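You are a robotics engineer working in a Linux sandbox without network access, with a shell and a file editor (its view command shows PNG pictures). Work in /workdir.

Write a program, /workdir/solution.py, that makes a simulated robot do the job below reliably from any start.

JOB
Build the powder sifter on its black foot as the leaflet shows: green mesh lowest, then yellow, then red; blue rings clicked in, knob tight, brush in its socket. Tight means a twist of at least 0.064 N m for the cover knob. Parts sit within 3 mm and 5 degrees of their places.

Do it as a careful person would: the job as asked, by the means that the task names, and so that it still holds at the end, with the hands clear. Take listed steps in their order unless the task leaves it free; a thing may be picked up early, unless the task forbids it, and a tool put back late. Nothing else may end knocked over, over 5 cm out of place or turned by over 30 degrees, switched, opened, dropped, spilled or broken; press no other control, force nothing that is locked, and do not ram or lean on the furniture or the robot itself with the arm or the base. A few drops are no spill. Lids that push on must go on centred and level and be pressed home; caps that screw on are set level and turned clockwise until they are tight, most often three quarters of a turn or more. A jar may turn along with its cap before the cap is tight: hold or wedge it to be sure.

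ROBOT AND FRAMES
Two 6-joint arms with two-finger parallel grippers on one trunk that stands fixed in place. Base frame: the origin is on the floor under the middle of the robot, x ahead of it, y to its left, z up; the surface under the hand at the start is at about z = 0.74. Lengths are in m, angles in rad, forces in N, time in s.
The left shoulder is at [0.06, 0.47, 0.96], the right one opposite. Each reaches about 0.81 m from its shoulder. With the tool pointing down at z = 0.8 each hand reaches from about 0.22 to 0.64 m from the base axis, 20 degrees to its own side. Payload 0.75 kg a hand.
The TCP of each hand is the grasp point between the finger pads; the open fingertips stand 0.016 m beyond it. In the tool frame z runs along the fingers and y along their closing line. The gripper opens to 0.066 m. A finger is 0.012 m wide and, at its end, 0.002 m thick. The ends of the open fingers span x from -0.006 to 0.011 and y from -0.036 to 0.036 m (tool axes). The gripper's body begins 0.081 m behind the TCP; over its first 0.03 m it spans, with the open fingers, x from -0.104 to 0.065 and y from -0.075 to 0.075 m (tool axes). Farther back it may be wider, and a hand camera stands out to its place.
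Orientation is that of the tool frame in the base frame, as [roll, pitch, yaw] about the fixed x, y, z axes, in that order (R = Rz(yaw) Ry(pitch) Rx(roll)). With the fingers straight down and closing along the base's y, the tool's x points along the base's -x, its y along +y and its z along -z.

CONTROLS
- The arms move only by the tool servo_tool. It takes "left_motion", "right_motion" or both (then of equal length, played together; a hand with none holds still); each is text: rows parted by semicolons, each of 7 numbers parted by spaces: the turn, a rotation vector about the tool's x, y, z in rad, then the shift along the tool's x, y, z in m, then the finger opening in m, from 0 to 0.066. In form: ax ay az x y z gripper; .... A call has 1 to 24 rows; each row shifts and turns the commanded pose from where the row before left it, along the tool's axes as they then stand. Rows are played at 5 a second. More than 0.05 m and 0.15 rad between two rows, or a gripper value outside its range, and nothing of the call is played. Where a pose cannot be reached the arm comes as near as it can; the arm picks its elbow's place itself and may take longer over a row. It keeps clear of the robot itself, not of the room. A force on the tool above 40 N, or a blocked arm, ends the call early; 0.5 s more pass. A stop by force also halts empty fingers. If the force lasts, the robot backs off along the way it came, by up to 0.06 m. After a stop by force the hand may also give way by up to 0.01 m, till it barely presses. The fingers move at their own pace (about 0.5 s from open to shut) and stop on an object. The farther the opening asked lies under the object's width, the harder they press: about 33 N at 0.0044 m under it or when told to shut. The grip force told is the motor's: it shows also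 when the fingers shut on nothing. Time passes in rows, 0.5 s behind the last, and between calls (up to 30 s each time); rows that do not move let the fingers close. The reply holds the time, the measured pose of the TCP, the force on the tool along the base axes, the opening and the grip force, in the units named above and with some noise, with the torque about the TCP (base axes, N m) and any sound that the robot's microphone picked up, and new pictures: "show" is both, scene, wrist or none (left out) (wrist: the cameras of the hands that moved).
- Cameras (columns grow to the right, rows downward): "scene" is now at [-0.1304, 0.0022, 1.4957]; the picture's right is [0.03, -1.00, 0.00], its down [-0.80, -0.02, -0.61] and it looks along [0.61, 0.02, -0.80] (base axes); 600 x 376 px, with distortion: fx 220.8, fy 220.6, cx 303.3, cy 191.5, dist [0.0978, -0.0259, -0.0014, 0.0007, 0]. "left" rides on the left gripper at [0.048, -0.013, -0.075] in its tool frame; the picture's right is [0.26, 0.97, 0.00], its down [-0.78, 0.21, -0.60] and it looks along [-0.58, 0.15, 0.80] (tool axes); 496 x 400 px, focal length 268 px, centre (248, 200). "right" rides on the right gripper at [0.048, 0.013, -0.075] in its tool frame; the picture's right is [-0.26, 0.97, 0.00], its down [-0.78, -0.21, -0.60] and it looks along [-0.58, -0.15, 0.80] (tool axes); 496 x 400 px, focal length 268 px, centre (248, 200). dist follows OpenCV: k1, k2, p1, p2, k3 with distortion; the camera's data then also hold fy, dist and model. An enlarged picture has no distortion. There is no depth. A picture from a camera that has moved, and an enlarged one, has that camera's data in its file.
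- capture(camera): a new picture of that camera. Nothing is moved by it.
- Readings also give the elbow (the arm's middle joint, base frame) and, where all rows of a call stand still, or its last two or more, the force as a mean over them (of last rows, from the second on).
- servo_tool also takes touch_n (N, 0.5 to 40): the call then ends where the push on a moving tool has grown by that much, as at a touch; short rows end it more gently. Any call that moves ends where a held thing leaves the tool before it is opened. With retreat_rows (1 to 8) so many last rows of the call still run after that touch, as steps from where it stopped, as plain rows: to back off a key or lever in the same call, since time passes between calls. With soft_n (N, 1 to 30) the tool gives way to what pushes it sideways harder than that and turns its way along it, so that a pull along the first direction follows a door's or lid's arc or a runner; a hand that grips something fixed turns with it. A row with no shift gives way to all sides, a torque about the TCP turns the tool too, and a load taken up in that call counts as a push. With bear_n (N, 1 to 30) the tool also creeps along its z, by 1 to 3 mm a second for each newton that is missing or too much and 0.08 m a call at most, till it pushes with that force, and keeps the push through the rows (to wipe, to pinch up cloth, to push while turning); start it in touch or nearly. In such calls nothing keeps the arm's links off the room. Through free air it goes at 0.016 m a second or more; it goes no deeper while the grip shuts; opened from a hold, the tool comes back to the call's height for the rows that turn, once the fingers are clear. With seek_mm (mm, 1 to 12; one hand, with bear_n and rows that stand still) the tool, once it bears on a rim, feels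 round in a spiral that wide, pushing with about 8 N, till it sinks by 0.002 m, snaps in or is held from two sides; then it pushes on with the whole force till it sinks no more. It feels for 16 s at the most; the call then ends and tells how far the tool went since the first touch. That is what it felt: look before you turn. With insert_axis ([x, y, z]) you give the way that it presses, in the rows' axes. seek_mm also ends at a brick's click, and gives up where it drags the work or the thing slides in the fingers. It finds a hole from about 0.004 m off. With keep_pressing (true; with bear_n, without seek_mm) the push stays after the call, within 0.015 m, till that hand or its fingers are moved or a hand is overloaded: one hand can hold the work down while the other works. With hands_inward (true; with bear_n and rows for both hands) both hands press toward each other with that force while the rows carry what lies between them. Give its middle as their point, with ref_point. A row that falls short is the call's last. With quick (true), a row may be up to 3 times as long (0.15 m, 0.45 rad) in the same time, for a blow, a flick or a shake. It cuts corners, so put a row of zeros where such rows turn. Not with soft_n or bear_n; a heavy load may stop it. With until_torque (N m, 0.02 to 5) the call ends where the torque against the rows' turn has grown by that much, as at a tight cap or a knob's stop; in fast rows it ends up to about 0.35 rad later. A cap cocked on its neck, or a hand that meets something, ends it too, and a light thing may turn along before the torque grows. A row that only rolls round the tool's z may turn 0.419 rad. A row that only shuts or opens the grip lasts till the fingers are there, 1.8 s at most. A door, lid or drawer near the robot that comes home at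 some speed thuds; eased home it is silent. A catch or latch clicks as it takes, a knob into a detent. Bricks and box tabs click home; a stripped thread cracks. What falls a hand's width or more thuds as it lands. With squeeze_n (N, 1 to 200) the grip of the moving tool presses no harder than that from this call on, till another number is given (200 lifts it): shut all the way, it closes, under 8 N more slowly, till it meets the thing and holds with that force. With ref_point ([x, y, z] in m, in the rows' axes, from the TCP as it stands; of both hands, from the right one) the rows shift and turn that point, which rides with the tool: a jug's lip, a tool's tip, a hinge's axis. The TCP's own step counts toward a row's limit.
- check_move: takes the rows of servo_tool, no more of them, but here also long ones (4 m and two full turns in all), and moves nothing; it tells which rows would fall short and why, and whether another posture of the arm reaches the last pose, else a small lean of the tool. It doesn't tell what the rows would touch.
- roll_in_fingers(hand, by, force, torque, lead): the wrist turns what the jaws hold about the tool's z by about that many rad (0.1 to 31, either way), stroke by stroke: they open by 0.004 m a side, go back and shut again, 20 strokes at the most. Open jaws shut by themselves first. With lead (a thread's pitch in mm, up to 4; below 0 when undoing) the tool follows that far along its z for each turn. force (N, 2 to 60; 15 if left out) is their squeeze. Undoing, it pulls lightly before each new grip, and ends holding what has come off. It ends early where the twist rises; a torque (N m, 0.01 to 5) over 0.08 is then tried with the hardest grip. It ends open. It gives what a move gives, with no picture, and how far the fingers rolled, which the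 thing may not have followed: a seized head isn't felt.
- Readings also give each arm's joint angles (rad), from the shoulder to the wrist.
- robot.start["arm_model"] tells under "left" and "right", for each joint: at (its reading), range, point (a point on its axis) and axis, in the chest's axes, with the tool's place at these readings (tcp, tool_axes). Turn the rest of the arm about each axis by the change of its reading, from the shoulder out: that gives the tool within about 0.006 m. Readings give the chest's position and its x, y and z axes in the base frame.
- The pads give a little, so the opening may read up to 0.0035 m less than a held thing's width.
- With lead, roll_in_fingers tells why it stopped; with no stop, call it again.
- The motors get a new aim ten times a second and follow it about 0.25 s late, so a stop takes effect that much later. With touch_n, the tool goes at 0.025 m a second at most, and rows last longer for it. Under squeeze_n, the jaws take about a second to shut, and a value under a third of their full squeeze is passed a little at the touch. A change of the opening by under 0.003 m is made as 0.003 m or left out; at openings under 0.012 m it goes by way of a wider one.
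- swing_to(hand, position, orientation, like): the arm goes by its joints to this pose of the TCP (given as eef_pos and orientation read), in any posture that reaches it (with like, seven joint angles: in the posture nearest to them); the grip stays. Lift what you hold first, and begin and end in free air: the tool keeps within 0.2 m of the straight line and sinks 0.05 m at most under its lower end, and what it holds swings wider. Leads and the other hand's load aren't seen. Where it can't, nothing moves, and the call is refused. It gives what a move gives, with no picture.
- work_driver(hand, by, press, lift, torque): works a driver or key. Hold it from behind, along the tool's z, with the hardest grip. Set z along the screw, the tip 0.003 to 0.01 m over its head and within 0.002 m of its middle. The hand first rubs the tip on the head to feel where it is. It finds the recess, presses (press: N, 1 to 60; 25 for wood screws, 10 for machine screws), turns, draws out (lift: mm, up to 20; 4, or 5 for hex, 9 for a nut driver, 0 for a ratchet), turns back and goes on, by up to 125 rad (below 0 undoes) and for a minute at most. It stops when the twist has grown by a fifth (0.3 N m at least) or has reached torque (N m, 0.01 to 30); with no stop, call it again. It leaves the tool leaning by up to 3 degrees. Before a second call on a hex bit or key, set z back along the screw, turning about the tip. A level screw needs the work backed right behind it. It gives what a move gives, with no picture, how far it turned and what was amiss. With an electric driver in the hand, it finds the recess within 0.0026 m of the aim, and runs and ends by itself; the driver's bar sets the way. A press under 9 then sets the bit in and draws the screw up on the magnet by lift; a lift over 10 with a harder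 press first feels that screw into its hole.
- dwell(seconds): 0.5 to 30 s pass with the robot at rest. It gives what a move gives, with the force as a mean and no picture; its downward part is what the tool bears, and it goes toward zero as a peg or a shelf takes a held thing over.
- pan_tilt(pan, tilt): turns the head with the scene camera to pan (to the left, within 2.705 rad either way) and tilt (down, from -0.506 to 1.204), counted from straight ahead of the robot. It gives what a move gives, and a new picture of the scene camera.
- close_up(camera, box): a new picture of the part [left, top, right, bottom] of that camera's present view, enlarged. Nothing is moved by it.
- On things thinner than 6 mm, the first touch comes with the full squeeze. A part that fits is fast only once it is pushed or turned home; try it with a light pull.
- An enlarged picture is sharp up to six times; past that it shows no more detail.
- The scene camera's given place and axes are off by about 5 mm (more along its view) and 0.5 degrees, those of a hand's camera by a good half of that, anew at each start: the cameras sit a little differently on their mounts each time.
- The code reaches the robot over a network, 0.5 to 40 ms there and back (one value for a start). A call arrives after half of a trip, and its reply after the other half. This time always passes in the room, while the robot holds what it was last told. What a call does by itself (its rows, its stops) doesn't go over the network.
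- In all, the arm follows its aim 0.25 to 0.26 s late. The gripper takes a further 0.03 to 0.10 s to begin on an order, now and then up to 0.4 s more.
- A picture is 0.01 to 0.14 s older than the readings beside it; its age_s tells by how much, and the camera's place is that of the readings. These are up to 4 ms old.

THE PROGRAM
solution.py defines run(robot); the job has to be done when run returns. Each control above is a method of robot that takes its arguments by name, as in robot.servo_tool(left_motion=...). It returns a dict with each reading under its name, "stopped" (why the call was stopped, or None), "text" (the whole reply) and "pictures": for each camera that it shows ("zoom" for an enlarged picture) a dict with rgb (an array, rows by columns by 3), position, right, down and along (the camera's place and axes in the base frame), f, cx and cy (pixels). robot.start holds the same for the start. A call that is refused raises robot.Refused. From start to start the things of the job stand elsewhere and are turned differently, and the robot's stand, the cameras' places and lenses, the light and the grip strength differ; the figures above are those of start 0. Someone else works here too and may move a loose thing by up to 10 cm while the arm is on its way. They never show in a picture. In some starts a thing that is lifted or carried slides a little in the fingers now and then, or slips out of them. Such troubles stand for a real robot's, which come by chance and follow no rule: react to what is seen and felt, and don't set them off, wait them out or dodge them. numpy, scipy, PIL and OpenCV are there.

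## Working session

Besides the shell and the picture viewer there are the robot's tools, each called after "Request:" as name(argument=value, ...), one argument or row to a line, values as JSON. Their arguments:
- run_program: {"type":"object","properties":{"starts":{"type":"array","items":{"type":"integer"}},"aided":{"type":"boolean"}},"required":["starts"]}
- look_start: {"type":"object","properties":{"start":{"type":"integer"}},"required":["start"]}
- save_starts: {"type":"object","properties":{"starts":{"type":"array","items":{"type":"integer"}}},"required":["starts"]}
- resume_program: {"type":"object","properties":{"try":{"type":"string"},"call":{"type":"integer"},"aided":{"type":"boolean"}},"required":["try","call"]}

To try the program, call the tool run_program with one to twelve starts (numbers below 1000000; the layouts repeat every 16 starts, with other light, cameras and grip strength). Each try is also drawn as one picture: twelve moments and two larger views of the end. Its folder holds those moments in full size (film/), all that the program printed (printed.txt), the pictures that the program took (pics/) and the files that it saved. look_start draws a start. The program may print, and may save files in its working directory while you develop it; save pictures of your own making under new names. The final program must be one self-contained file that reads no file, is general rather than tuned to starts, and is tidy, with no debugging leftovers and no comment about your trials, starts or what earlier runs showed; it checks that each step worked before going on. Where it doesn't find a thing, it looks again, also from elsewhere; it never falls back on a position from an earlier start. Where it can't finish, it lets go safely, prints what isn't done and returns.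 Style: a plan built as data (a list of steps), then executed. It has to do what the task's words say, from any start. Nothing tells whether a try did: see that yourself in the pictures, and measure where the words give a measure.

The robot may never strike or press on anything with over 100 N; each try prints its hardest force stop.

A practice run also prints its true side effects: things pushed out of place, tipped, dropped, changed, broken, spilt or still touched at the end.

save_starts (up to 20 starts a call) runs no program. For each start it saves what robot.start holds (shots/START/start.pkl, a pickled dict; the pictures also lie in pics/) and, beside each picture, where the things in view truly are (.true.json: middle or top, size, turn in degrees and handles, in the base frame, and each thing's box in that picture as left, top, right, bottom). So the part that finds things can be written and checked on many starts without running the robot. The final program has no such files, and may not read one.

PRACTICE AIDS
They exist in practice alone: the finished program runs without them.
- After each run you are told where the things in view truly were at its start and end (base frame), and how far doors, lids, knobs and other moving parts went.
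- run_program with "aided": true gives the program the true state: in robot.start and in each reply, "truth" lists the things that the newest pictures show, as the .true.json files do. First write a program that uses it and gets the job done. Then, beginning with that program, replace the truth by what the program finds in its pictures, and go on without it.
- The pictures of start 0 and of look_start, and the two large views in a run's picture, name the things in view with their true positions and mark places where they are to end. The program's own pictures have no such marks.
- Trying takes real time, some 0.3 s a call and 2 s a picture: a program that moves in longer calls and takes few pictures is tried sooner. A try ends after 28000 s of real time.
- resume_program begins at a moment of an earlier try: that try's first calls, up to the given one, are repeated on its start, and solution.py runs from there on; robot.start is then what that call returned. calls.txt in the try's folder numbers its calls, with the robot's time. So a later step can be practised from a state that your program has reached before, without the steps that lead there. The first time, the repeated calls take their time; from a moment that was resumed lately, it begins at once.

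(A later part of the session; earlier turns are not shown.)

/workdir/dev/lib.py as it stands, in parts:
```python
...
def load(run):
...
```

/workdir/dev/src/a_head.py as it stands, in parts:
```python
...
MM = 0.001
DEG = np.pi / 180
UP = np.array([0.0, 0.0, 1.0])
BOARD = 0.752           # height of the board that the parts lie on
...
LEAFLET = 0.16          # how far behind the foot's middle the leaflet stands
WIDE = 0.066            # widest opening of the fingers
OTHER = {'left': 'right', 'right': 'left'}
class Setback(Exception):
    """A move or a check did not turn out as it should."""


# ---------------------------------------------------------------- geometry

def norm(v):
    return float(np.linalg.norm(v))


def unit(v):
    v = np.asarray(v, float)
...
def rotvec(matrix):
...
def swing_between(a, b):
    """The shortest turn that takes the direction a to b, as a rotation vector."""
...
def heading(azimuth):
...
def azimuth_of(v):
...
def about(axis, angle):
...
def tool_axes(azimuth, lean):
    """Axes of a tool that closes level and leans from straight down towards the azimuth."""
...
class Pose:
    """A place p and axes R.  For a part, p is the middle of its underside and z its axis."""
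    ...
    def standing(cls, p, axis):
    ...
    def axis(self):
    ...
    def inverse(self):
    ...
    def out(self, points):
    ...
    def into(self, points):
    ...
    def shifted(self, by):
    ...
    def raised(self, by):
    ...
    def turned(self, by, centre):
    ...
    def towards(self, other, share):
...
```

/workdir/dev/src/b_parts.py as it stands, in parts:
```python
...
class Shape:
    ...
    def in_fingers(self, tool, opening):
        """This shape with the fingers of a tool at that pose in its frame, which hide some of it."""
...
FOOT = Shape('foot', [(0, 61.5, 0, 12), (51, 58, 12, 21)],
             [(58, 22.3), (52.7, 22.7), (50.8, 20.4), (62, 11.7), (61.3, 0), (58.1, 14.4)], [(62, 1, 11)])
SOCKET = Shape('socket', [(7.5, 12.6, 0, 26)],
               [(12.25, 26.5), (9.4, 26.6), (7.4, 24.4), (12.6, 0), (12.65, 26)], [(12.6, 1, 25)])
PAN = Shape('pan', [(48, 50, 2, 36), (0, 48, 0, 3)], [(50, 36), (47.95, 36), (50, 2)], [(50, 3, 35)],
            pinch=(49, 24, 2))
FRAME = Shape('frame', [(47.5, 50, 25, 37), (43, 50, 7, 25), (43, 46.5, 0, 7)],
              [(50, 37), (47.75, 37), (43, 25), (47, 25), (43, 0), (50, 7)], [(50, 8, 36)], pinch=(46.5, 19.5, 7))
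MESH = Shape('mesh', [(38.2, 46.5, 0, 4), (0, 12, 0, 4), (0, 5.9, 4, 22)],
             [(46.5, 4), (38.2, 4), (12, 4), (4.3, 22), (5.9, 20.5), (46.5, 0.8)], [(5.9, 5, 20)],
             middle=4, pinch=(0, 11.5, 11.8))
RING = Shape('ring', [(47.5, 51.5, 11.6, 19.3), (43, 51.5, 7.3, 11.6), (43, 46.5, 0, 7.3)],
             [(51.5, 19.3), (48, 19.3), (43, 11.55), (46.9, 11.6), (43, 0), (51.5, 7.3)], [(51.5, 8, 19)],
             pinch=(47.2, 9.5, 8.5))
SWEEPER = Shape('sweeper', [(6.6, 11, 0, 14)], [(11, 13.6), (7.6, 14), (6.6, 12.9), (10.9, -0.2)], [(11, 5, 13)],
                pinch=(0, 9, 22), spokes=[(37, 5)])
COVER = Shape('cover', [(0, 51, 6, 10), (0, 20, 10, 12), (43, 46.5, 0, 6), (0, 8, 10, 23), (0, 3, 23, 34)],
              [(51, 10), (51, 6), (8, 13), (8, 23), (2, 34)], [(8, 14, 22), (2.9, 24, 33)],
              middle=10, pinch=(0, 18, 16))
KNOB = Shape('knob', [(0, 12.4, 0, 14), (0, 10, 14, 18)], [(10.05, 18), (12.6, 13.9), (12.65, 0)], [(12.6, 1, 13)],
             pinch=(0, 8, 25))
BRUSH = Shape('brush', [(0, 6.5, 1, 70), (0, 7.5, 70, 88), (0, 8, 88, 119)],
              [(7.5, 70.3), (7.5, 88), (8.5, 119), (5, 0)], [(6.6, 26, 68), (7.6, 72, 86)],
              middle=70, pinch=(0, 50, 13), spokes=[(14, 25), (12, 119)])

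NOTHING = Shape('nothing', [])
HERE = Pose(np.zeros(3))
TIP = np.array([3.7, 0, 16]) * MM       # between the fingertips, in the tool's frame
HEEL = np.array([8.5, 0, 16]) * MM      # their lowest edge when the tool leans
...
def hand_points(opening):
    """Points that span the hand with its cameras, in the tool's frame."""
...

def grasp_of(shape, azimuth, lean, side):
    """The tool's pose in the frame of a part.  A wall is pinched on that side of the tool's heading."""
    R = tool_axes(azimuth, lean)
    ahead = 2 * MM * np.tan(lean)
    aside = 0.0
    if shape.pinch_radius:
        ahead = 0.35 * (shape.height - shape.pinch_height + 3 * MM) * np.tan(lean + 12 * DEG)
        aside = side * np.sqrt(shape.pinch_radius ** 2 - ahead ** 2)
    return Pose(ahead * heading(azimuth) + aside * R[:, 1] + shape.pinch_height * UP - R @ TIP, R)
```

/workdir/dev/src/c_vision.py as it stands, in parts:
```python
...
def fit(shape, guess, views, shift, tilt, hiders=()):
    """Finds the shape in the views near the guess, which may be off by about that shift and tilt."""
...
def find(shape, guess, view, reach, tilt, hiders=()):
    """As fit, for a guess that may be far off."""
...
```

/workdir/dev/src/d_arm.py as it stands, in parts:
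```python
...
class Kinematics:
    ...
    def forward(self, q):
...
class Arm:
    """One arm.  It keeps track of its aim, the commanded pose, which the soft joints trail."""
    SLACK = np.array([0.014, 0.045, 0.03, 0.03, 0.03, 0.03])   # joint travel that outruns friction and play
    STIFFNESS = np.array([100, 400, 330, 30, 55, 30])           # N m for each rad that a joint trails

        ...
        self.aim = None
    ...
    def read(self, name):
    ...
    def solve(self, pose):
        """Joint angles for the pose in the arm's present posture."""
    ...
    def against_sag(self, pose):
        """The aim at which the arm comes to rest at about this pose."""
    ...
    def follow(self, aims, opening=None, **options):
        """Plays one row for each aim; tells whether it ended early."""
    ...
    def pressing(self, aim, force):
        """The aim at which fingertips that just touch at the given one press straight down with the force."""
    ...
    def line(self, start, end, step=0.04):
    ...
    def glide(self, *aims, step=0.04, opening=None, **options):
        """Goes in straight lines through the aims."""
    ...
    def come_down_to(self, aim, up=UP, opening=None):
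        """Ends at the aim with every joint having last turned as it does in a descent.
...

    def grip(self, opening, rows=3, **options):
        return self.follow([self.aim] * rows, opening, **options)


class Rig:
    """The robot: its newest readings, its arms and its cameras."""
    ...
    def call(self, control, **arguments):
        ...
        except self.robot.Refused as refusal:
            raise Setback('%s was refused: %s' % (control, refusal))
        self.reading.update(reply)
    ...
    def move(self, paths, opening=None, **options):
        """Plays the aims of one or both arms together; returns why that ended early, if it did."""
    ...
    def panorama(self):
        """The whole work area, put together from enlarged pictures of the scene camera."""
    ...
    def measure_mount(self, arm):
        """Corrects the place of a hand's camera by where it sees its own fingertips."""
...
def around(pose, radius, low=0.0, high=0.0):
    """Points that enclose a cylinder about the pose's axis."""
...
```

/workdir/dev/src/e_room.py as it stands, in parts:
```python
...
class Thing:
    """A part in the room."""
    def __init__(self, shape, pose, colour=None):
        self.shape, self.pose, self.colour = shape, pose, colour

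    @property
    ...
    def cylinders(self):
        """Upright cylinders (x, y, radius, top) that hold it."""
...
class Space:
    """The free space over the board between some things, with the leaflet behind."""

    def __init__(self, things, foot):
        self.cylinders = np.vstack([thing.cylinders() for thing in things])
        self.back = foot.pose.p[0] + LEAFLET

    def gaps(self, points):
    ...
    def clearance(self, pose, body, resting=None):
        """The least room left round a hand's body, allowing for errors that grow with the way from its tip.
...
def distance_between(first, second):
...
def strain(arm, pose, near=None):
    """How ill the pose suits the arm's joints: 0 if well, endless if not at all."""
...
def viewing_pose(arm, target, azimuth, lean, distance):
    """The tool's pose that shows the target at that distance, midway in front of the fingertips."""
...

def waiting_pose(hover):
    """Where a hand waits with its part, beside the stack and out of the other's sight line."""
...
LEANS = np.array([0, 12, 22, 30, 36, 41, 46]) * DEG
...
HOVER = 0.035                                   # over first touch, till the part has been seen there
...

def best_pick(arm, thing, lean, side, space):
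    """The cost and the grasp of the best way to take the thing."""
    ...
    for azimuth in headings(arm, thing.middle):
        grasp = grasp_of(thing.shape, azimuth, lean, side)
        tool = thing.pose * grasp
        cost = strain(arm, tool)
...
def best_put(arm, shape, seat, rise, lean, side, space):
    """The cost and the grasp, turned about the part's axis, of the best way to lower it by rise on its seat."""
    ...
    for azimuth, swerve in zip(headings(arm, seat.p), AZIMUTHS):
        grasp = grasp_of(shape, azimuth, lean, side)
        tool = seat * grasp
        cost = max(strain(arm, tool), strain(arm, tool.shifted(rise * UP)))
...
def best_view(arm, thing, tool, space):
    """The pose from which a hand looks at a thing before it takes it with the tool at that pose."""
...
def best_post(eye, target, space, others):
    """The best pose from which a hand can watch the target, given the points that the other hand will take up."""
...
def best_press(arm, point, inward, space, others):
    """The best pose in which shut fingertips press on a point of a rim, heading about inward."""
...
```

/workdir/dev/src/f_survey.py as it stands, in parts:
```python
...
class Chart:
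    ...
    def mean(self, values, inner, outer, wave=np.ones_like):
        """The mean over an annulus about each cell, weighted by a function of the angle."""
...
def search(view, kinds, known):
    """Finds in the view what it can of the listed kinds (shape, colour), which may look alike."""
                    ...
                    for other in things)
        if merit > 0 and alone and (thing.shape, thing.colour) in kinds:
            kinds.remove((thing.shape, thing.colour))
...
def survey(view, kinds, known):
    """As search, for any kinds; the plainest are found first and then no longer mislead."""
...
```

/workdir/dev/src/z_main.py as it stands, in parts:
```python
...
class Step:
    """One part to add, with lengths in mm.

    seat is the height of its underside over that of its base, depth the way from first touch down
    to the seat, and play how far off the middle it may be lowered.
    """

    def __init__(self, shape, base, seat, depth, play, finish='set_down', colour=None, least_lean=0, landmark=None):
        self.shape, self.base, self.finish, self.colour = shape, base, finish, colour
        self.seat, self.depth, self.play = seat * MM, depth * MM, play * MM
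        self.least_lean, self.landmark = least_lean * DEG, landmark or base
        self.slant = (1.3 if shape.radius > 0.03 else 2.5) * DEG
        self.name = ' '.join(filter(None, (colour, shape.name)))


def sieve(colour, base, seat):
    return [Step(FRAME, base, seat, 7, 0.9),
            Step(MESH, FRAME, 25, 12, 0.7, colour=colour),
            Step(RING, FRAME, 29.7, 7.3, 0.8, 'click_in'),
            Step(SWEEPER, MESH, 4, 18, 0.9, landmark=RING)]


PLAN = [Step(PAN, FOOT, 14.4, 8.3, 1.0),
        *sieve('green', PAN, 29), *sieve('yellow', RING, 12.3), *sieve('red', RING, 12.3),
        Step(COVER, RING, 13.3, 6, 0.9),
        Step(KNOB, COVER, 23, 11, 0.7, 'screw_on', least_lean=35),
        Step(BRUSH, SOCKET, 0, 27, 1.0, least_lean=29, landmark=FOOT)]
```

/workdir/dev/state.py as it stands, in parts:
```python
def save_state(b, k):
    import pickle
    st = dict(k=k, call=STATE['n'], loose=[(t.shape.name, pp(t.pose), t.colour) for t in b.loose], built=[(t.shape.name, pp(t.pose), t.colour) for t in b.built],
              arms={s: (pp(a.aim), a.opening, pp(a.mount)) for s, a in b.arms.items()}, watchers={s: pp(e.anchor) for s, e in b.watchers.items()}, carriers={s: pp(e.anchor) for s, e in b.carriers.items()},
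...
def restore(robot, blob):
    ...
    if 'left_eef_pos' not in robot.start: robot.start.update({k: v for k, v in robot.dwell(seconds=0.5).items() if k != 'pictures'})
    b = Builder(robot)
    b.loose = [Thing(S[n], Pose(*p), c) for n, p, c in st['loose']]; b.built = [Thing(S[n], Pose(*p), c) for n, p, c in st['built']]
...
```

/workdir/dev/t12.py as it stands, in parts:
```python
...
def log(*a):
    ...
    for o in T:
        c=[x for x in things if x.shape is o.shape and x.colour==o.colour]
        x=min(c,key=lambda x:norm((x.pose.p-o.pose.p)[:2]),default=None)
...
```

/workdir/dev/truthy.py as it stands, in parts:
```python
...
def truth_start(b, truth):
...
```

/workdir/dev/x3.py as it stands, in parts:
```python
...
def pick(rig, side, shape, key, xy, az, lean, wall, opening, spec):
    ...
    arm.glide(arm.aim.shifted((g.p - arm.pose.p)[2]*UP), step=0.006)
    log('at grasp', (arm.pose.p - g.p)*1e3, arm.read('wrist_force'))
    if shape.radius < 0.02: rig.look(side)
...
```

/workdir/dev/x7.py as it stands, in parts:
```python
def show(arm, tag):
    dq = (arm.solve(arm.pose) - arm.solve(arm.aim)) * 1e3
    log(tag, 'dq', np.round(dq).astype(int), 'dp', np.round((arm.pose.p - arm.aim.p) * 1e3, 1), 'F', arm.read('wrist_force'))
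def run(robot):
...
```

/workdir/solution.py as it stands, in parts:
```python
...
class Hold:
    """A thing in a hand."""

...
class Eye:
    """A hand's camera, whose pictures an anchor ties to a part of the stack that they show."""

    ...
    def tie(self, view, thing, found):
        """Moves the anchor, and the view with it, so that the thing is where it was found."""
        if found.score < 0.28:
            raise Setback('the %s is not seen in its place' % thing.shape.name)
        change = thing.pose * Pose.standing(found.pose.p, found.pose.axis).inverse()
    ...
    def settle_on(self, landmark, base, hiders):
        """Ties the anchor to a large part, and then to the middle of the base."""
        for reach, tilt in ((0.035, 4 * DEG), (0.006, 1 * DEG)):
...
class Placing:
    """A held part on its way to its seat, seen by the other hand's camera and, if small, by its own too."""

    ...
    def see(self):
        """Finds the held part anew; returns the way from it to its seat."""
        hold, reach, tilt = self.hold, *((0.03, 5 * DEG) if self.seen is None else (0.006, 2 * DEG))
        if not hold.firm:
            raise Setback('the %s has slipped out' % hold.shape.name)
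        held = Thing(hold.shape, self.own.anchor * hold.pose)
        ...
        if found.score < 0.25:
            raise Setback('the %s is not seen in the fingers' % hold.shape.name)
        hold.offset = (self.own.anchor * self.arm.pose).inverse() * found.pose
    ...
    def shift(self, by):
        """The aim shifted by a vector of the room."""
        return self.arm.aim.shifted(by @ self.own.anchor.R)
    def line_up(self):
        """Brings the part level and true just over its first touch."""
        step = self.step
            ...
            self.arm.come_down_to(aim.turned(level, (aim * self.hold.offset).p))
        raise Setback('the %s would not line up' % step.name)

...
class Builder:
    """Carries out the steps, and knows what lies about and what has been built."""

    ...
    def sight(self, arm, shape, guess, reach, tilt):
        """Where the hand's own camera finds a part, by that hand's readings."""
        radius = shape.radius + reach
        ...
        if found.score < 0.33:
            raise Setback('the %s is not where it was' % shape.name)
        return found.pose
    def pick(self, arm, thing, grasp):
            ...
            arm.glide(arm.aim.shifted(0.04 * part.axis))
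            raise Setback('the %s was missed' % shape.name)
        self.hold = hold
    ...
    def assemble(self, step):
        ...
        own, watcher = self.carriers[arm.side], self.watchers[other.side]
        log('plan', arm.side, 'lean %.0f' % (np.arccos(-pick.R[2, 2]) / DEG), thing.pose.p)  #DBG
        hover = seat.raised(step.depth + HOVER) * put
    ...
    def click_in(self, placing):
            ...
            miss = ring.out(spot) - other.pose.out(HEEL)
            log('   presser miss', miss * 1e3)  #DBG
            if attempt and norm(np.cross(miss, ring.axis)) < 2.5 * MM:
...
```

```bash
cd /workdir/dev; cp -r src src_before_restructure; python - <<'E'
p='src/d_arm.py'; s=open(p).read()
s=s.replace('''    STIFFNESS = np.array''','''    FRICTION = np.array([0.005, 0.028, 0.018, 0.01, 0.01, 0.01])  # travel of the aim before a joint turns back
    STIFFNESS = np.array''')
s=s.replace('''    def grip(self, opening''','''    def rise(self, by):
        """Goes straight up after a descent: the aim first takes up the friction of each joint."""
        q = self.solve(self.aim)
        taut = self.model.forward(q + np.clip((self.solve(self.aim.shifted(0.01 * unit(by))) - q) / 0.002, -1, 1) * self.FRICTION)
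        self.glide(taut, taut.shifted(by), step=0.012)

    def grip(self, opening''')
open(p,'w').write(s)
E
cat > src/g_work.py <<'E'


# ----------------------------------------------------------------- placing

class Hold:
    """A thing in a hand."""

    def __init__(self, arm, thing, grasp):
        self.arm, self.thing = arm, thing
        self.shape = thing.shape.in_fingers(grasp.tool, max(arm.width, thing.shape.thickness - MM))
        self.lean, self.side = grasp.lean, grasp.side
        self.offset = grasp.tool.inverse()      # the part in the tool's frame

    @property
    def pose(self):
        return self.arm.pose * self.offset

    @property
    def firm(self):
        return self.arm.width > 0.5 * MM

    def check(self):
        if not self.firm:
            raise Setback('the %s has slipped out' % self.shape.name)

    def body(self):
        rings = [around(self.offset, radius, top, top) for radius, top in self.shape.bulk]
        return np.vstack([hand_points(self.arm.width), around(self.offset, self.shape.radius), *rings])


class Eye:
    """A hand's camera, whose pictures an anchor ties to a part of the stack that they show."""

    def __init__(self, rig, side):
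        self.rig, self.side = rig, side
        self.anchor = HERE                      # from that hand's readings to the room

    def look(self, margin, *things):
        points = [around(thing.pose, thing.shape.radius + margin, -margin, thing.shape.height + margin) for thing in things]
        return self.rig.look(self.side, np.vstack(points), self.anchor)

    def tie(self, view, thing, found):
        """Moves the anchor, and the view with it, so that the thing is where it was found."""
        if found.score < 0.28:
            raise Setback('the %s is not seen in its place' % thing.shape.name)
        change = thing.pose * Pose.standing(found.pose.p, found.pose.axis).inverse()
        self.anchor, view.pose = change * self.anchor, change * view.pose
        view.blinds = [(shape, change * pose) for shape, pose in view.blinds]

    def settle_on(self, landmark, base, hiders, reach=0.035):
        """Ties the anchor to a large part, and then to the middle of the base."""
        for reach, tilt in ((reach, 4 * DEG), (0.006, 1 * DEG)):
            view = self.look(reach, landmark)
            self.tie(view, landmark, find(landmark.shape, landmark.pose, view, reach, tilt, apart(hiders, landmark)))
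        if base is not landmark:
            view = self.look(0.012, base)
            found = fit(base.shape, base.pose, [view], np.array([3, 3, 0.1]) * MM, 0.05 * DEG, apart(hiders, base))
            self.tie(view, base, found)


def as_hiders(things):
    return [(thing.shape, thing.pose) for thing in things]


def apart(hiders, thing):
    return [(shape, pose) for shape, pose in hiders if pose is not thing.pose]


class Placing:
    """A held part on its way to its seat, seen by the other hand's camera and, if small, by its own too."""

    def __init__(self, step, base, hold, watcher, own, hiders):
        self.step, self.base, self.hold, self.arm = step, base, hold, hold.arm
        self.watcher, self.own, self.hiders = watcher, own, hiders
        self.seat = base.pose.raised(step.seat)
        self.seen = None

    @property
    def height(self):
        return self.seen.p[2] - self.seat.p[2]

    def see(self):
        """Finds the held part anew; returns the way from it to its seat."""
        hold = self.hold
        hold.check()
        for reach, tilt in ((0.006, 2 * DEG), (0.03, 6 * DEG))[self.seen is None:]:
            found = hold.shape.radius < 0.03 and self.see_twofold(reach, tilt) or self.see_from_aside(reach, tilt)
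            if found.score > 0.33:
                break
        if found.score < 0.25:
            raise Setback('the %s is not seen in the fingers' % hold.shape.name)
        hold.offset = (self.own.anchor * self.arm.pose).inverse() * found.pose
        self.seen = found.pose
        log('   gap', (self.seat.p - self.seen.p) * 1e3, 'tilt', self.seen.axis[:2] / DEG, self.arm.read('wrist_force'), 'w %.1f' % (self.arm.width * 1e3))  #DBG
        return self.seat.p - self.seen.p

    def see_from_aside(self, reach, tilt):
        """Finds the part with the watching camera alone, and corrects the holding hand's place by it."""
        held = Thing(self.hold.shape, self.own.anchor * self.hold.pose)
        found = find(held.shape, held.pose, self.watcher.look(reach + 2 * MM, held), reach, tilt, self.hiders)
        if found.score > 0.33:
            tool = found.pose * self.hold.offset.inverse()
            self.own.anchor = self.own.anchor.shifted(tool.p - (self.own.anchor * self.arm.pose).p)
        return found

    def see_twofold(self, reach, tilt):
        """Finds the part with both cameras, if the holding hand's sees the base."""
        held = Thing(self.hold.shape, self.own.anchor * self.hold.pose)
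        view = self.own.look(reach, self.base, held)
        view.blinds.append((self.hold.thing.shape, held.pose))
        try:
            self.own.tie(view, self.base, find(self.base.shape, self.base.pose, view, reach, tilt, apart(self.hiders, self.base)))
        except Setback:
            return None
        view.blinds.pop()
        held.pose = self.own.anchor * self.hold.pose
        views = [self.watcher.look(0.007 + reach / 2, held), view]
        return fit(held.shape, held.pose, views, 2 * MM + reach / 12, 2 * DEG + tilt / 2, self.hiders)

    def shift(self, by):
        """The aim shifted by a vector of the room."""
        return self.arm.aim.shifted(by @ self.own.anchor.R)

    def line_up(self):
        """Brings the part level and true just over its first touch."""
        step = self.step
        for attempt in range(10):
            miss = self.see() + UP * (step.depth + (4 if attempt else 10) * MM)
            true = norm(miss[:2]) < step.play * (1 + 0.1 * attempt) and self.seen.tilt < step.slant * (1 + 0.05 * attempt)
            if attempt and true and self.height > step.depth:
                return
            aim = self.shift(miss + UP * step.shape.radius * max(np.sin(self.seen.tilt) - 0.1, 0))
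            level = swing_between(self.seen.axis, UP) @ self.own.anchor.R
            self.arm.come_down_to(aim.turned(level, (aim * self.hold.offset).p))
        raise Setback('the %s would not line up' % step.name)

    def sink(self, height):
        """Lowers the part to about that height over its seat; tells whether it went there, and stayed level."""
        for _ in range(3):
            before = self.height
            self.arm.glide(self.shift((self.seat.p - self.seen.p) * [0.5, 0.5, 1] + UP * height), step=0.003)
            self.see()
            if self.height < height + 1.2 * MM or self.height > before - 0.5 * MM or self.seen.tilt > 2.5 * self.step.slant:
                break
        return self.height < height + 2 * MM and self.seen.tilt < 2.5 * self.step.slant

    def lower(self):
        """Lowers the part till little is left of its way, and begins anew if it catches at its first touch."""
        step = self.step
        for _ in range(4):
            self.line_up()
            if self.sink(step.depth - 4 * MM):
                if self.height > step.left + 1.5 * MM:
                    self.sink(step.left)
                return
            self.arm.rise(UP * (step.depth + 0.012 - self.height))
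        raise Setback('the %s catches on the %s' % (step.name, self.base.shape.name))


# -------------------------------------------------------------------- work

class Builder:
    """Carries out the steps, and knows what lies about and what has been built."""

    def __init__(self, robot, plan):
        self.rig = Rig(robot)
        self.arms = self.rig.arms
        self.left_to_do = list(plan)
        self.loose, self.built = [], []
        self.hold = None
        self.scene_error = np.zeros(3)                                  # of the scene camera's given place
        self.watchers = {side: Eye(self.rig, side) for side in OTHER}   # of a hand that stands back from the stack
        self.carriers = {side: Eye(self.rig, side) for side in OTHER}   # of a hand that is over it

    def other(self, arm):
        return self.arms[OTHER[arm.side]]

    def topmost(self, shape):
        return [thing for thing in self.built if thing.shape is shape][-1]

    def seat(self, step):
        return self.topmost(step.base).pose.raised(step.seat)

    # ------------------------------------------------------------ getting about

    def space(self, without=()):
        return Space([thing for thing in self.built + self.loose if thing not in without], self.built[:1])

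    def body(self, arm):
        return self.hold.body() if self.hold and self.hold.arm is arm else hand_points(arm.width)

    def park(self, arm):
        if norm(arm.pose.p - parking_pose(arm).p) > 0.04:
            self.swing(arm, parking_pose(arm))

    def swing(self, arm, goal):
        for stop in route(arm, arm.against_sag(goal), self.body(arm), self.space()):
            arm.swing(*stop)

    def travel(self, arm, goal, make_room=True):
        """Swings to the goal, after parking the other arm if it is in the way."""
        other, body = self.other(arm), self.body(arm)
        way = poses_along(arm, route(arm, arm.against_sag(goal), body, self.space()))
        if make_room and min(distance_between(pose.out(body), other.pose.out(self.body(other))) for pose in way) < 0.06:
            self.park(other)
        try:
            self.swing(arm, goal)
        except Refusal:
            self.park(other)
            self.park(arm)
            self.swing(arm, goal)

    def post(self, arm, target, others):
        """Brings a hand to where it watches the target, clear of those points."""
        self.travel(arm, best_post(arm, target, self.space(), others), make_room=False)
        if arm.opening != WIDE:
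            arm.grip(WIDE, 2)
        return self.watchers[arm.side]

    # ------------------------------------------------------------------ finding

    def missing(self):
        kinds = [step.kind for step in self.left_to_do]
        for thing in self.loose + ([self.hold.thing] if self.hold else []):
            kinds.remove(thing.kind)
        return kinds

    def overview(self):
        for arm in self.arms.values():
            self.park(arm)
        view = self.rig.panorama()
        view.pose = view.pose.shifted(-self.scene_error)
        return view

    def get_bearings(self):
        """Finds the foot and the parts with the scene camera, and ties their places to what the hands see."""
        view = self.overview()
        for arm in self.arms.values():
            self.rig.measure_mount(arm)
        self.built = search(view, [(FOOT, None)], [])
        if not self.built:
            raise Setback('the foot is not to be seen')
        foot = self.built[0]
        sight = foot.pose.p - view.pose.p
        nearer = sight * (BOARD - foot.pose.p[2]) / sight[2]
        foot.pose, view.pose = Pose(foot.pose.p + nearer), view.pose.shifted(nearer)
        self.loose = survey(view, self.missing(), self.built)
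        errors, sockets = [], []
        for arm in self.arms.values():
            eye = self.post(arm, foot.middle, self.other(arm).pose.out(hand_points(WIDE)))
            eye.anchor = HERE
            eye.settle_on(foot, foot, [], 0.05)
            errors.append((foot.pose.p - eye.anchor.into(foot.pose.p)) * [1, 1, 0])
            socket = Thing(SOCKET, foot.pose.shifted(SOCKET_ON_FOOT))
            sockets.append(find(SOCKET, socket.pose, eye.look(0.02, socket), 0.02, 0.1 * DEG, as_hiders([foot])))
            self.park(arm)
        way = max(sockets, key=lambda found: found.score).pose.p - foot.pose.p
        log('socket', [(s.pose.p - foot.pose.p) * 1e3 for s in sockets], 'errors', errors)  #DBG
        self.built.append(Thing(SOCKET, foot.pose.shifted(about(2, azimuth_of(-way)) @ SOCKET_ON_FOOT)))
        error = np.mean(errors, axis=0)
        self.scene_error += error - nearer
        for thing in self.built + self.loose:
            thing.pose = thing.pose.shifted(-error)
        for eye in self.watchers.values():
            eye.anchor = eye.anchor.shifted(-error)

    def look_for(self, kind):
        """Surveys the board anew, and then with the hands' cameras till a part of the kind is found."""
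        view = self.overview()
        self.loose = []
        self.loose = survey(view, self.missing(), self.built)
        for arm in self.arms.values():
            for lookout in lookouts(arm, self.built[0].pose.p):
                if any(thing.kind == kind for thing in self.loose):
                    return
                self.travel(arm, lookout)
                self.loose += search(self.rig.look(arm.side), [kind], self.built + self.loose)
        if not any(thing.kind == kind for thing in self.loose):
            raise Setback('the %s is nowhere to be seen' % kind[0].name)

    def sight(self, arm, shape, guess, reach, tilt):
        """Where the hand's own camera finds a part, by that hand's readings."""
        found = find(shape, guess, self.rig.look(arm.side, around(guess, shape.radius + reach, 0, shape.height)), reach, tilt)
        if found.score < 0.36:
            raise Lost('the %s is not where it was' % shape.name)
        return found.pose

    # ------------------------------------------------------------------ picking

    def carries(self, step, things, seat):
        """The ways to take one of the things to the seat in one hand: cost, thing, arm and grasp."""
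        below = [thing for thing in self.built if thing.shape is not SOCKET and step.shape is not BRUSH]
        ways = [(np.inf, None, None, None)]
        for arm in self.arms.values():
            for lean, side in step.grips():
                cost = best_put(arm, step.shape, seat, step.depth + HOVER, lean, side, self.space(below))[0]
                cost += 1.5 * lean + (0.8 if side * arm.model.shoulder[1] < 0 else 0)
                for thing in things if cost < np.inf else ():
                    more, grasp = best_pick(arm, thing, lean, side, self.space([thing]))
                    ways.append((cost + more, thing, arm, grasp))
        return ways

    def free_spots(self, thing):
        """Poses on the board, near the foot, at which there is ample room for the thing."""
        spots = self.built[0].pose.p + [(x, y, 0) for x in (-0.14, -0.08, -0.02, 0.04) for y in np.arange(-5, 6) * 0.05]
        gaps = self.space([thing]).gaps(spots) - thing.shape.bulk[:, 0].max()
        return [Pose(spot) for spot, gap in zip(spots, gaps) if gap > min(0.025, gaps.max() - 0.005)]

    def relay_spot(self, step, thing, arm, grasp):
        """The best spot to set the thing down on for a better carry: cost of both moves, pose and grasp."""
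        space, options = self.space([thing]), [(np.inf, None, None)]
        below = [part for part in self.built if part.shape is not SOCKET]
        onward = [(hand, lean, side, best_put(hand, step.shape, self.seat(step), step.depth + HOVER, lean, side, self.space(below))[0])
                  for hand in self.arms.values() for lean, side in step.grips()]
        onward = sorted((way for way in onward if way[3] < np.inf), key=lambda way: way[3] + 1.5 * way[1])[:3]
        for spot in self.free_spots(thing):
            cost, put = best_put(arm, step.shape, spot, HOVER, grasp.lean, grasp.side, space)
            for hand, lean, side, more in onward if cost < np.inf else ():
                options.append((cost + more + best_pick(hand, Thing(step.shape, spot), lean, side, space)[0], spot, put))
        return min(options, key=lambda option: option[0])

    def choose(self, step):
        """The thing, arm and grasp to begin with, and whether they take it all the way to its seat."""
        things = [thing for thing in self.loose if thing.kind == step.kind]
        cost, *direct = min(self.carries(step, things, self.seat(step)), key=lambda way: way[0])
        log('choice', cost)  #DBG
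        if cost < 4.5 or (cost < np.inf and step.shape is BRUSH):
            return (*direct, True)
        picks = [(*best_pick(arm, thing, lean, side, self.space([thing])), thing, arm)
                 for thing in things for arm in self.arms.values() for lean, side in step.grips(22 * DEG)]
        picks = sorted((pick for pick in picks if pick[0] < np.inf), key=lambda pick: pick[0] + 3 * abs(pick[1].lean - 22 * DEG))
        for more, grasp, thing, arm in picks[:4] if step.shape is not BRUSH else ():
            if more + self.relay_spot(step, thing, arm, grasp)[0] + 2 < cost:
                return thing, arm, grasp, False
        if cost == np.inf:
            raise Lost('there is no way to take the %s' % step.name)
        return (*direct, True)

    def fetch(self, step):
        """Takes a part for the step in a grip that suits its seat, by way of the board if need be."""
        for _ in range(5):
            if not any(thing.kind == step.kind for thing in self.loose):
                self.look_for(step.kind)
            thing, arm, grasp, direct = self.choose(step)
            log('plan', arm.side, 'lean %.0f' % (grasp.lean / DEG), thing.pose.p, direct)  #DBG
            self.travel(arm, best_view(arm, thing, thing.pose * grasp.tool, self.space()))
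            if arm.opening != thing.shape.opening:
                arm.grip(thing.shape.opening)
            before = thing.pose
            thing.pose = self.sight(arm, thing.shape, before, 0.03, (12 if thing.shape is SWEEPER else 5) * DEG)
            cost, grasp = best_pick(arm, thing, grasp.lean, grasp.side, self.space([thing]))
            if cost == np.inf or norm(thing.pose.axis - before.axis) > 8 * DEG:
                continue
            self.pick(arm, thing, grasp)
            if direct:
                return
            self.put_aside(step)
        raise Setback('the %s could not be brought into a good grip' % step.name)

    def pick(self, arm, thing, grasp):
        """Brings the fingers over the thing, lowers them, grips and lifts."""
        shape, part = thing.shape, thing.pose
        gap = 0.015 if shape is BRUSH else max(shape.height - shape.pinch_height, 0.008) + 0.012
        over = arm.against_sag((part * grasp.tool).shifted(gap * part.axis))
        arm.swing(over.shifted(0.018 * part.axis), arm.joints)
        for _ in range(4):
            arm.come_down_to(over, part.axis)
            part = self.sight(arm, shape, part, 0.01, 2 * DEG)
            wanted = (part * grasp.tool).shifted(gap * part.axis)
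            miss = wanted.p - arm.pose.p
            log('   miss', miss * 1e3, 'q', arm.joints)  #DBG
            if norm(np.cross(miss, part.axis)) < 1.6 * MM:
                break
            over = arm.aim.turned(rotvec(wanted.R @ arm.pose.R.T), arm.aim.p).shifted(miss)
        for left in (5 * MM, 0):
            miss = (part * grasp.tool).p - arm.pose.p
            down = min(miss @ part.axis + left, -0.1 * MM)
            arm.glide(arm.aim.shifted(down * part.axis + 0.5 * (miss - (miss @ part.axis) * part.axis)), step=0.005, touch_n=12)
            if left:
                part = self.sight(arm, shape, part, 0.006, 1 * DEG)
        log('   at grasp', part.R.T @ (arm.pose.p - (part * grasp.tool).p) * 1e3, arm.read('wrist_force'))  #DBG
        arm.grip(0.0, 4)
        log('   width', arm.width)  #DBG
        if not max(0.6 * shape.thickness - 2.5 * MM, 0.5 * MM) < arm.width < shape.thickness + 3 * MM:
            arm.grip(shape.opening)
            raise Lost('the %s was missed' % shape.name)
        self.hold = Hold(arm, thing, grasp)
        self.loose.remove(thing)
        arm.rise(UP * (0.045 if shape is BRUSH else 0.03))
        self.hold.check()

    def put_aside(self, step):
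        """Sets the held part down on the board, where it is easy to take again."""
        hold = self.hold
        arm, thing = hold.arm, hold.thing
        cost, spot, put = self.relay_spot(step, thing, arm, hold)
        if cost == np.inf:
            raise Setback('there is no room to set the %s down' % step.name)
        tool = spot * put.tool
        self.travel(arm, tool.shifted(0.045 * UP))
        hold.check()
        arm.come_down_to(arm.against_sag(tool.shifted(0.02 * UP)))
        arm.follow(arm.line(arm.aim, arm.aim.shifted(-0.035 * UP), 0.004), touch_n=4)
        log('   aside', (arm.pose.p - tool.p) * 1e3, arm.read('wrist_force'))  #DBG
        thing.pose = Pose(np.append(hold.pose.p[:2], BOARD))
        self.loose.append(thing)
        self.let_go(0.0)

    def let_go(self, depth):
        arm, shape = self.hold.arm, self.hold.shape
        arm.grip(shape.thickness + 12 * MM)
        self.hold = None
        if shape is BRUSH:
            arm.glide(arm.aim.shifted(0.015 * UP).raised(-0.05), step=0.012)
        else:
            arm.rise(UP * (shape.height - shape.pinch_height + depth + 0.012))

    # ------------------------------------------------------------------ building

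    def place(self, step):
        """Brings the held part over its seat, while the other hand's camera watches, and fits it."""
        hold, seat, base = self.hold, self.seat(step), self.topmost(step.base)
        arm, own = hold.arm, self.carriers[hold.arm.side]
        below = [thing for thing in self.built if thing.shape is not SOCKET and step.shape is not BRUSH]
        cost, put = best_put(arm, step.shape, seat, step.depth + HOVER, hold.lean, hold.side, self.space(below))
        if cost == np.inf:
            raise Setback('the %s is not held so that it reaches its seat' % step.name)
        hover = seat.raised(step.depth + HOVER) * put.tool
        body = hand_points(step.shape.thickness)
        taken = np.vstack([pose.out(body) for pose in (seat * put.tool, hover, waiting_pose(hover))])
        bias = own.anchor.into(hover.p) - hover.p
        self.travel(arm, waiting_pose(hover).shifted(bias))
        hold.check()
        watcher = self.post(self.other(arm), seat.p + UP * (step.depth + 0.5 * step.shape.middle), taken)
        watcher.settle_on(self.topmost(step.landmark), base, as_hiders(self.built))
        hold.check()
        self.swing(arm, waiting_pose(hover).shifted(bias))
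        arm.swing(arm.against_sag(hover.shifted(bias)))
        placing = Placing(step, base, hold, watcher, own, as_hiders(self.built))
        placing.lower()
        getattr(self, step.finish)(placing)
        self.swing(arm, waiting_pose(hover))

    def set_down(self, placing):
        self.let_go(placing.step.depth)

    def click_in(self, placing):
        """Presses a ring home with the holding hand on one side and the other hand's fingertips opposite."""
        arm, seat, height = placing.arm, placing.seat, placing.height
        other, eye = self.other(arm), placing.watcher
        rests = {arm: placing.shift(UP * (1.5 * MM - height))}
        tool = placing.own.anchor * arm.pose
        inward = azimuth_of(tool.out(TIP) - seat.p)
        spot = RING.height * UP - 49.5 * MM * heading(inward)
        press = best_press(other, seat.p + spot, inward, self.space(self.built), tool.out(hand_points(arm.width)))
        post, hover = other.aim, (eye.anchor.inverse() * press).shifted(0.022 * UP)
        other.swing(other.against_sag(hover.raised(-0.07)))
        other.glide(other.against_sag(hover), step=0.02, opening=0.0)
        ring = eye.anchor.inverse() * seat.raised(height)
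        for attempt in range(4):
            ring = self.sight(other, RING.in_fingers(seat.inverse() * tool, arm.width), ring, 0.02, 3 * DEG)
            miss = ring.out(spot) - other.pose.out(HEEL)
            log('   presser miss', miss * 1e3)  #DBG
            if attempt and norm(np.cross(miss, ring.axis)) < 2 * MM:
                break
            other.come_down_to(other.aim.shifted(miss + 0.008 * ring.axis))
            miss = -0.008 * ring.axis
        rests[other] = other.aim.shifted(miss + (1.5 * MM - height) * UP)
        self.rig.move({hand: [hand.aim.towards(rest, share) for share in (0.4, 0.7, 0.9, 1)] for hand, rest in rests.items()})
        for force in (4, 7, 9, 11, 13, 15):
            aims = {hand: hand.pressing(rest, force) for hand, rest in rests.items()}
            self.rig.move({hand: [hand.aim.towards(aim, 0.5), aim, aim, aim] for hand, aim in aims.items()})
            log('   press', force, *[(h.side, h.pose.p * 1e3, h.read('wrist_force')) for h in rests])  #DBG
            snapped = 'snap' in self.rig.reading['text']
            if snapped:
                break
        self.rig.move({hand: [hand.aim.towards(rest, share) for share in (0.5, 1, 1)] for hand, rest in rests.items()})
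        other.rise(0.015 * UP)
        other.glide(other.aim.raised(-0.07), step=0.025, opening=WIDE)
        other.swing(post)
        self.let_go(placing.step.depth)
        if not snapped:
            raise Setback('the ring did not click')

    def screw_on(self, placing):
        self.let_go(placing.step.depth)

    def inspect(self, step, watcher):
        """Where the watcher sees the step's part on the stack; None if it doesn't."""
        placed = Thing(step.shape, self.seat(step), step.colour)
        for reach, tilt in ((0.008, 3 * DEG), (0.03, 10 * DEG)):
            found = find(step.shape, placed.pose, watcher.look(reach + 2 * MM, placed), reach, tilt, as_hiders(self.built))
            log('SEATED', step.shape.name, (found.pose.p - placed.pose.p) * 1e3, found.pose.axis[:2] / DEG, found.score)  #DBG
            if found.score > 0.36:
                return found.pose
        return None

    def carry_out(self, step):
        if self.hold is None:
            self.fetch(step)
        watcher = self.watchers[OTHER[self.hold.arm.side]]
        self.place(step)
        if step.shape is not RING:
            self.inspect(step, watcher)
        self.built.append(Thing(step.shape, self.seat(step), step.colour))
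        self.left_to_do.remove(step)
E
python - <<'E'
import re
p='/workdir/dev/src/a_head.py'; s=open(p).read()
s=s.replace('''    """A move or a check did not turn out as it should."""
''','''    """A move or a check did not turn out as it should."""


class Refusal(Setback):
    """The robot refused a call, and has not moved."""


class Lost(Setback):
    """A part is not where it was thought to be."""
''')
open(p,'w').write(s)
p='/workdir/dev/src/d_arm.py'; s=open(p).read()
s=s.replace("raise Setback('%s was refused: %s'","raise Refusal('%s was refused: %s'")
open(p,'w').write(s)
p='/workdir/dev/src/b_parts.py'; s=open(p).read()
a=s.index("def grasp_of(")
s=s[:a]+'''class Grasp:
    """A tool's pose in the frame of a part.  A wall is pinched on that side of the tool's heading."""

    def __init__(self, shape, azimuth, lean, side):
        self.azimuth, self.lean, self.side = azimuth, lean, side
        R = tool_axes(azimuth, lean)
        ahead, aside = 2 * MM * np.tan(lean), 0.0
        if shape.pinch_radius:
            ahead = 0.35 * (shape.height - shape.pinch_height + 3 * MM) * np.tan(lean + 12 * DEG)
            aside = side * np.sqrt(shape.pinch_radius ** 2 - ahead ** 2)
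        self.tool = Pose(ahead * heading(azimuth) + aside * R[:, 1] + shape.pinch_height * UP - R @ TIP, R)
'''
s=s.replace("NOTHING = Shape","SOCKET_ON_FOOT = np.array([-81, 0, 14.4]) * MM\nNOTHING = Shape")
open(p,'w').write(s)
p='/workdir/dev/src/e_room.py'; s=open(p).read()
s=s.replace("grasp = grasp_of(thing.shape, azimuth, lean, side)\n        tool = thing.pose * grasp","grasp = Grasp(thing.shape, azimuth, lean, side)\n        tool = thing.pose * grasp.tool")
s=s.replace("grasp = grasp_of(shape, azimuth, lean, side)\n        tool = seat * grasp","grasp = Grasp(shape, azimuth, lean, side)\n        tool = seat * grasp.tool")
s=s.replace('''        self.shape, self.pose, self.colour = shape, pose, colour
''','''        self.shape, self.pose, self.kind = shape, pose, (shape, colour)
''')
s=s.replace('''    def __init__(self, things, foot):
        self.cylinders = np.vstack([thing.cylinders() for thing in things])
        self.back = foot.pose.p[0] + LEAFLET
''','''    def __init__(self, things, feet):
        self.cylinders = np.vstack([[0, 0, 0, 0]] + [thing.cylinders() for thing in things])
        self.back = min([foot.pose.p[0] + LEAFLET for foot in feet], default=np.inf)
''')
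s=s.replace('''def waiting_pose(hover):''','''def parking_pose(arm):
    """Where a hand is out of the way of the other, and of the scene camera."""
    return Pose([0.36, arm.model.shoulder[1], 1.12], tool_axes(0, 30 * DEG))


def lookouts(arm, foot):
    """Poses from which a hand's camera sees its half of the board, from several sides."""
    side = np.sign(arm.model.shoulder[1])
    for x, y, swerve in ((0.03, 0.38, 0), (-0.1, 0.33, -40), (0.03, 0.12, 0), (-0.12, 0.08, 0), (-0.05, 0.52, 0)):
        target = foot + (x, side * y, 0)
        pose = viewing_pose(arm, target, azimuth_of(target - arm.model.shoulder) + side * swerve * DEG, 22 * DEG, 0.36)
        if strain(arm, pose) < np.inf:
            yield pose


def waiting_pose(hover):''')
s=s.replace('''def best_pick(''','''def poses_along(arm, stops):
    """The tool's poses as the arm swings through the stops (pose, joint angles near those wanted)."""
    joints = [arm.joints] + [arm.model.joints(*stop) for stop in stops]
    return [arm.model.forward(q) for a, b in zip(joints, joints[1:])
            for q in np.linspace(a, b, int(abs(b - a).max() / 0.08) + 3)]


def route(arm, aim, body, space):
    """The stops of the lowest way to the aim that keeps the hand's body clear."""
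    def over(pose, q, height):
        inward = unit((arm.model.shoulder - pose.p) * [1, 1, 0])
        highs = [pose.shifted(UP * (height - pose.p[2]) + pull * inward) for pull in np.arange(0, 0.12, 0.02)]
        return [(high, q) for high in highs if pose.p[2] < height - 0.02 and arm.model.joints(high, q) is not None][:1]

    end = arm.model.joints(aim)
    if end is None:
        raise Setback('out of reach')
    detours = [[]]
    for height in (0.88, 0.94, 1.0, 1.07):
        first, last = over(arm.pose, arm.joints, height), over(aim, end, height)
        detours += [first, last, first + last]
    wanted = min([0.025] + [space.clearance(pose, body) - 0.004 for pose in (arm.pose, aim)])
    options = []
    for detour in sorted(detours, key=len):
        stops = detour + [(aim, end)]
        options.append((min(space.clearance(pose, body) for pose in poses_along(arm, stops)), stops))
        if options[-1][0] >= wanted:
            break
    if max(o[0] for o in options) < wanted: log('   TIGHT route', arm.side, 'clear %.0f wanted %.0f' % (max(o[0] for o in options) * 1e3, wanted * 1e3))  #DBG
    return max(options, key=lambda option: option[0])[1]


def best_pick(''')
open(p,'w').write(s)
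p='/workdir/dev/src/f_survey.py'; s=open(p).read()
s=s.replace("(thing.shape, thing.colour)","thing.kind").replace("kinds.remove(thing.kind)","kinds.remove(thing.kind)")
open(p,'w').write(s)
p='/workdir/dev/src/z_main.py'; s=open(p).read()
a=s.index("    seat is the height"); 
s=s[:a]+'''    seat is the height of its underside over that of its base, depth the way from first touch down
    to the seat, play how far off the middle it may be lowered, and left the way left as it is let go.
    """

    def __init__(self, shape, base, seat, depth, play, left=1.5, finish='set_down', colour=None, least_lean=0,
                 landmark=None):
        self.shape, self.base, self.finish, self.colour = shape, base, finish, colour
        self.seat, self.depth, self.play, self.left = seat * MM, depth * MM, play * MM, left * MM
        self.least_lean, self.landmark = least_lean * DEG, landmark or base
        self.slant = (1.3 if shape.radius > 0.03 else 2.5) * DEG
        self.kind = (shape, colour)
        self.name = ' '.join(filter(None, (colour, shape.name)))

    def grips(self, least_lean=None):
        """The leans of the tool and the sides of the part to choose from."""
        leans = LEANS[LEANS >= min(self.least_lean, least_lean or np.inf)]
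        return [(lean, side) for lean in leans for side in ((-1, 1) if self.shape.pinch_radius else (0,))]


def sieve(colour, base, seat):
    return [Step(FRAME, base, seat, 7, 0.9),
            Step(MESH, FRAME, 25, 12, 0.7, colour=colour),
            Step(RING, FRAME, 29.7, 7.3, 0.8, left=2.5, finish='click_in'),
            Step(SWEEPER, MESH, 4, 18, 0.9, left=7, landmark=RING)]


PLAN = [Step(PAN, FOOT, 14.4, 8.3, 1.0),
        *sieve('green', PAN, 29), *sieve('yellow', RING, 12.3), *sieve('red', RING, 12.3),
        Step(COVER, RING, 13.3, 6, 0.9),
        Step(KNOB, COVER, 23, 11, 0.7, left=6, finish='screw_on', least_lean=35),
        Step(BRUSH, SOCKET, 0, 27, 1.0, left=6, least_lean=29, landmark=FOOT)]
'''
open(p,'w').write(s)
s=open('/workdir/dev/state.py').read()
s=s.replace("t.colour","t.kind[1]").replace("b = Builder(robot)","b = Builder(robot, PLAN[st['k']:]); b.scene_error = st['scene_error']").replace("st = dict(k=k,","st = dict(k=k, scene_error=b.scene_error,")
open('/workdir/dev/state.py','w').write(s)
s=open('/workdir/dev/t12.py').read()
s=s.replace("x.colour==o.colour","x.kind==o.kind")
open('/workdir/dev/t12.py','w').write(s)
E
cat > x9_body.py <<'E'

def run(robot):
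    b = Builder(robot, PLAN)
    b.get_bearings()
    log('found', [(t.shape.name, t.pose.p[:2]) for t in b.loose])
    for k, step in enumerate(PLAN):
        log('STEP', k, step.name); save_state(b, k)
        for attempt in range(4):
            try:
                b.carry_out(step); break
            except Setback as e:
                log('SETBACK', e)
                if attempt == 3: raise
                if b.hold and not b.hold.firm: b.hold = None
                for arm in b.arms.values():
                    if arm.pose.p[2] < 1.02: arm.rise(0.035 * UP)
                if not b.hold: b.look_for(step.kind)
    for arm in b.arms.values(): b.park(arm)
E
cat state.py x9_body.py > x9.py; python build.py dev x9.py; python t12.py 016_start0
cat > t15.py <<'E'
"""planner check without the robot, on true layouts"""
from lib import *
import json,time
exec(open('truthy.py').read())
class R:
    Refused=KeyError
for s in map(int,sys.argv[1:]):
    R.start=pickle.load(open(f'/workdir/shots/{s}/start.pkl','rb')); b=Builder(R,PLAN)
    tr=json.load(open(f'/workdir/shots/{s}/pics/000_scene.true.json')); tr=tr['things'] if 'things' in tr else [x for x in tr.values() if isinstance(x,list)][0]
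    truth_start(b,tr); out=[]; t=time.time()
    for step in PLAN:
        try:
            for _ in range(3):
                thing,arm,grasp,direct=b.choose(step)
                if direct: break
                c,spot,put=b.relay_spot(step,thing,arm,grasp); thing.pose=spot; out.append('relay%s(%.1f)'%(np.round(spot.p[:2]-b.built[0].pose.p[:2],2),c))
            out.append('%s:%s%.0f'%(step.shape.name[:2],arm.side[0],grasp.lean/DEG)); b.loose.remove(thing)
        except Setback as e: out.append('FAIL '+str(e))
        b.built.append(Thing(step.shape,b.seat(step)))
    print(s,'%.0fs'%(time.time()-t),' '.join(out),[len(list(lookouts(a,b.built[0].pose.p))) for a in b.arms.values()],[strain(a,parking_pose(a)) for a in b.arms.values()])
E
python t15.py 0 5 8 2
```

```text
016_start0 5.1s 16 foot [ 0.5043 -0.1235  0.752 ] bias [ 14. -14.  -0.] ['sweeper d[ 7. -2.  6.] tilt 1/28']
0 4s pa:r36 fr:r0 me:r12 ri:r0 sw:r12 fr:r30 me:r12 ri:r12 sw:r12 fr:l46 me:r12 ri:r12 relay[-0.14  0.05](0.1) sw:r12 relay[-0.14  0.1 ](0.0) co:r12 kn:r36 br:l41 [5, 5] [0.0, 0.0]
5 5s pa:r46 fr:r12 me:r22 ri:r12 sw:r22 fr:r46 me:r22 ri:r12 relay[-0.14  0.05](0.2) sw:r22 relay[-0.14  0.1 ](0.0) fr:r22 me:r22 ri:r30 relay[-0.14  0.05](0.2) sw:r22 relay[-0.14  0.1 ](0.0) co:r22 kn:r36 br:l46 [5, 5] [0.0, 0.0]
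8 1s pa:l46 fr:r41 me:r41 ri:r41 sw:r41 fr:l46 me:r46 ri:r46 sw:l46 fr:l46 me:r46 ri:r46 sw:l46 co:l46 kn:r46 br:l41 [5, 5] [0.0, 0.0]
2 3s pa:l36 fr:r30 me:r30 ri:r30 sw:r30 fr:l36 me:r36 ri:r36 sw:l41 fr:l36 me:r36 ri:r36 sw:l41 co:l46 kn:r41 br:l36 [5, 5] [0.0, 0.0]
```

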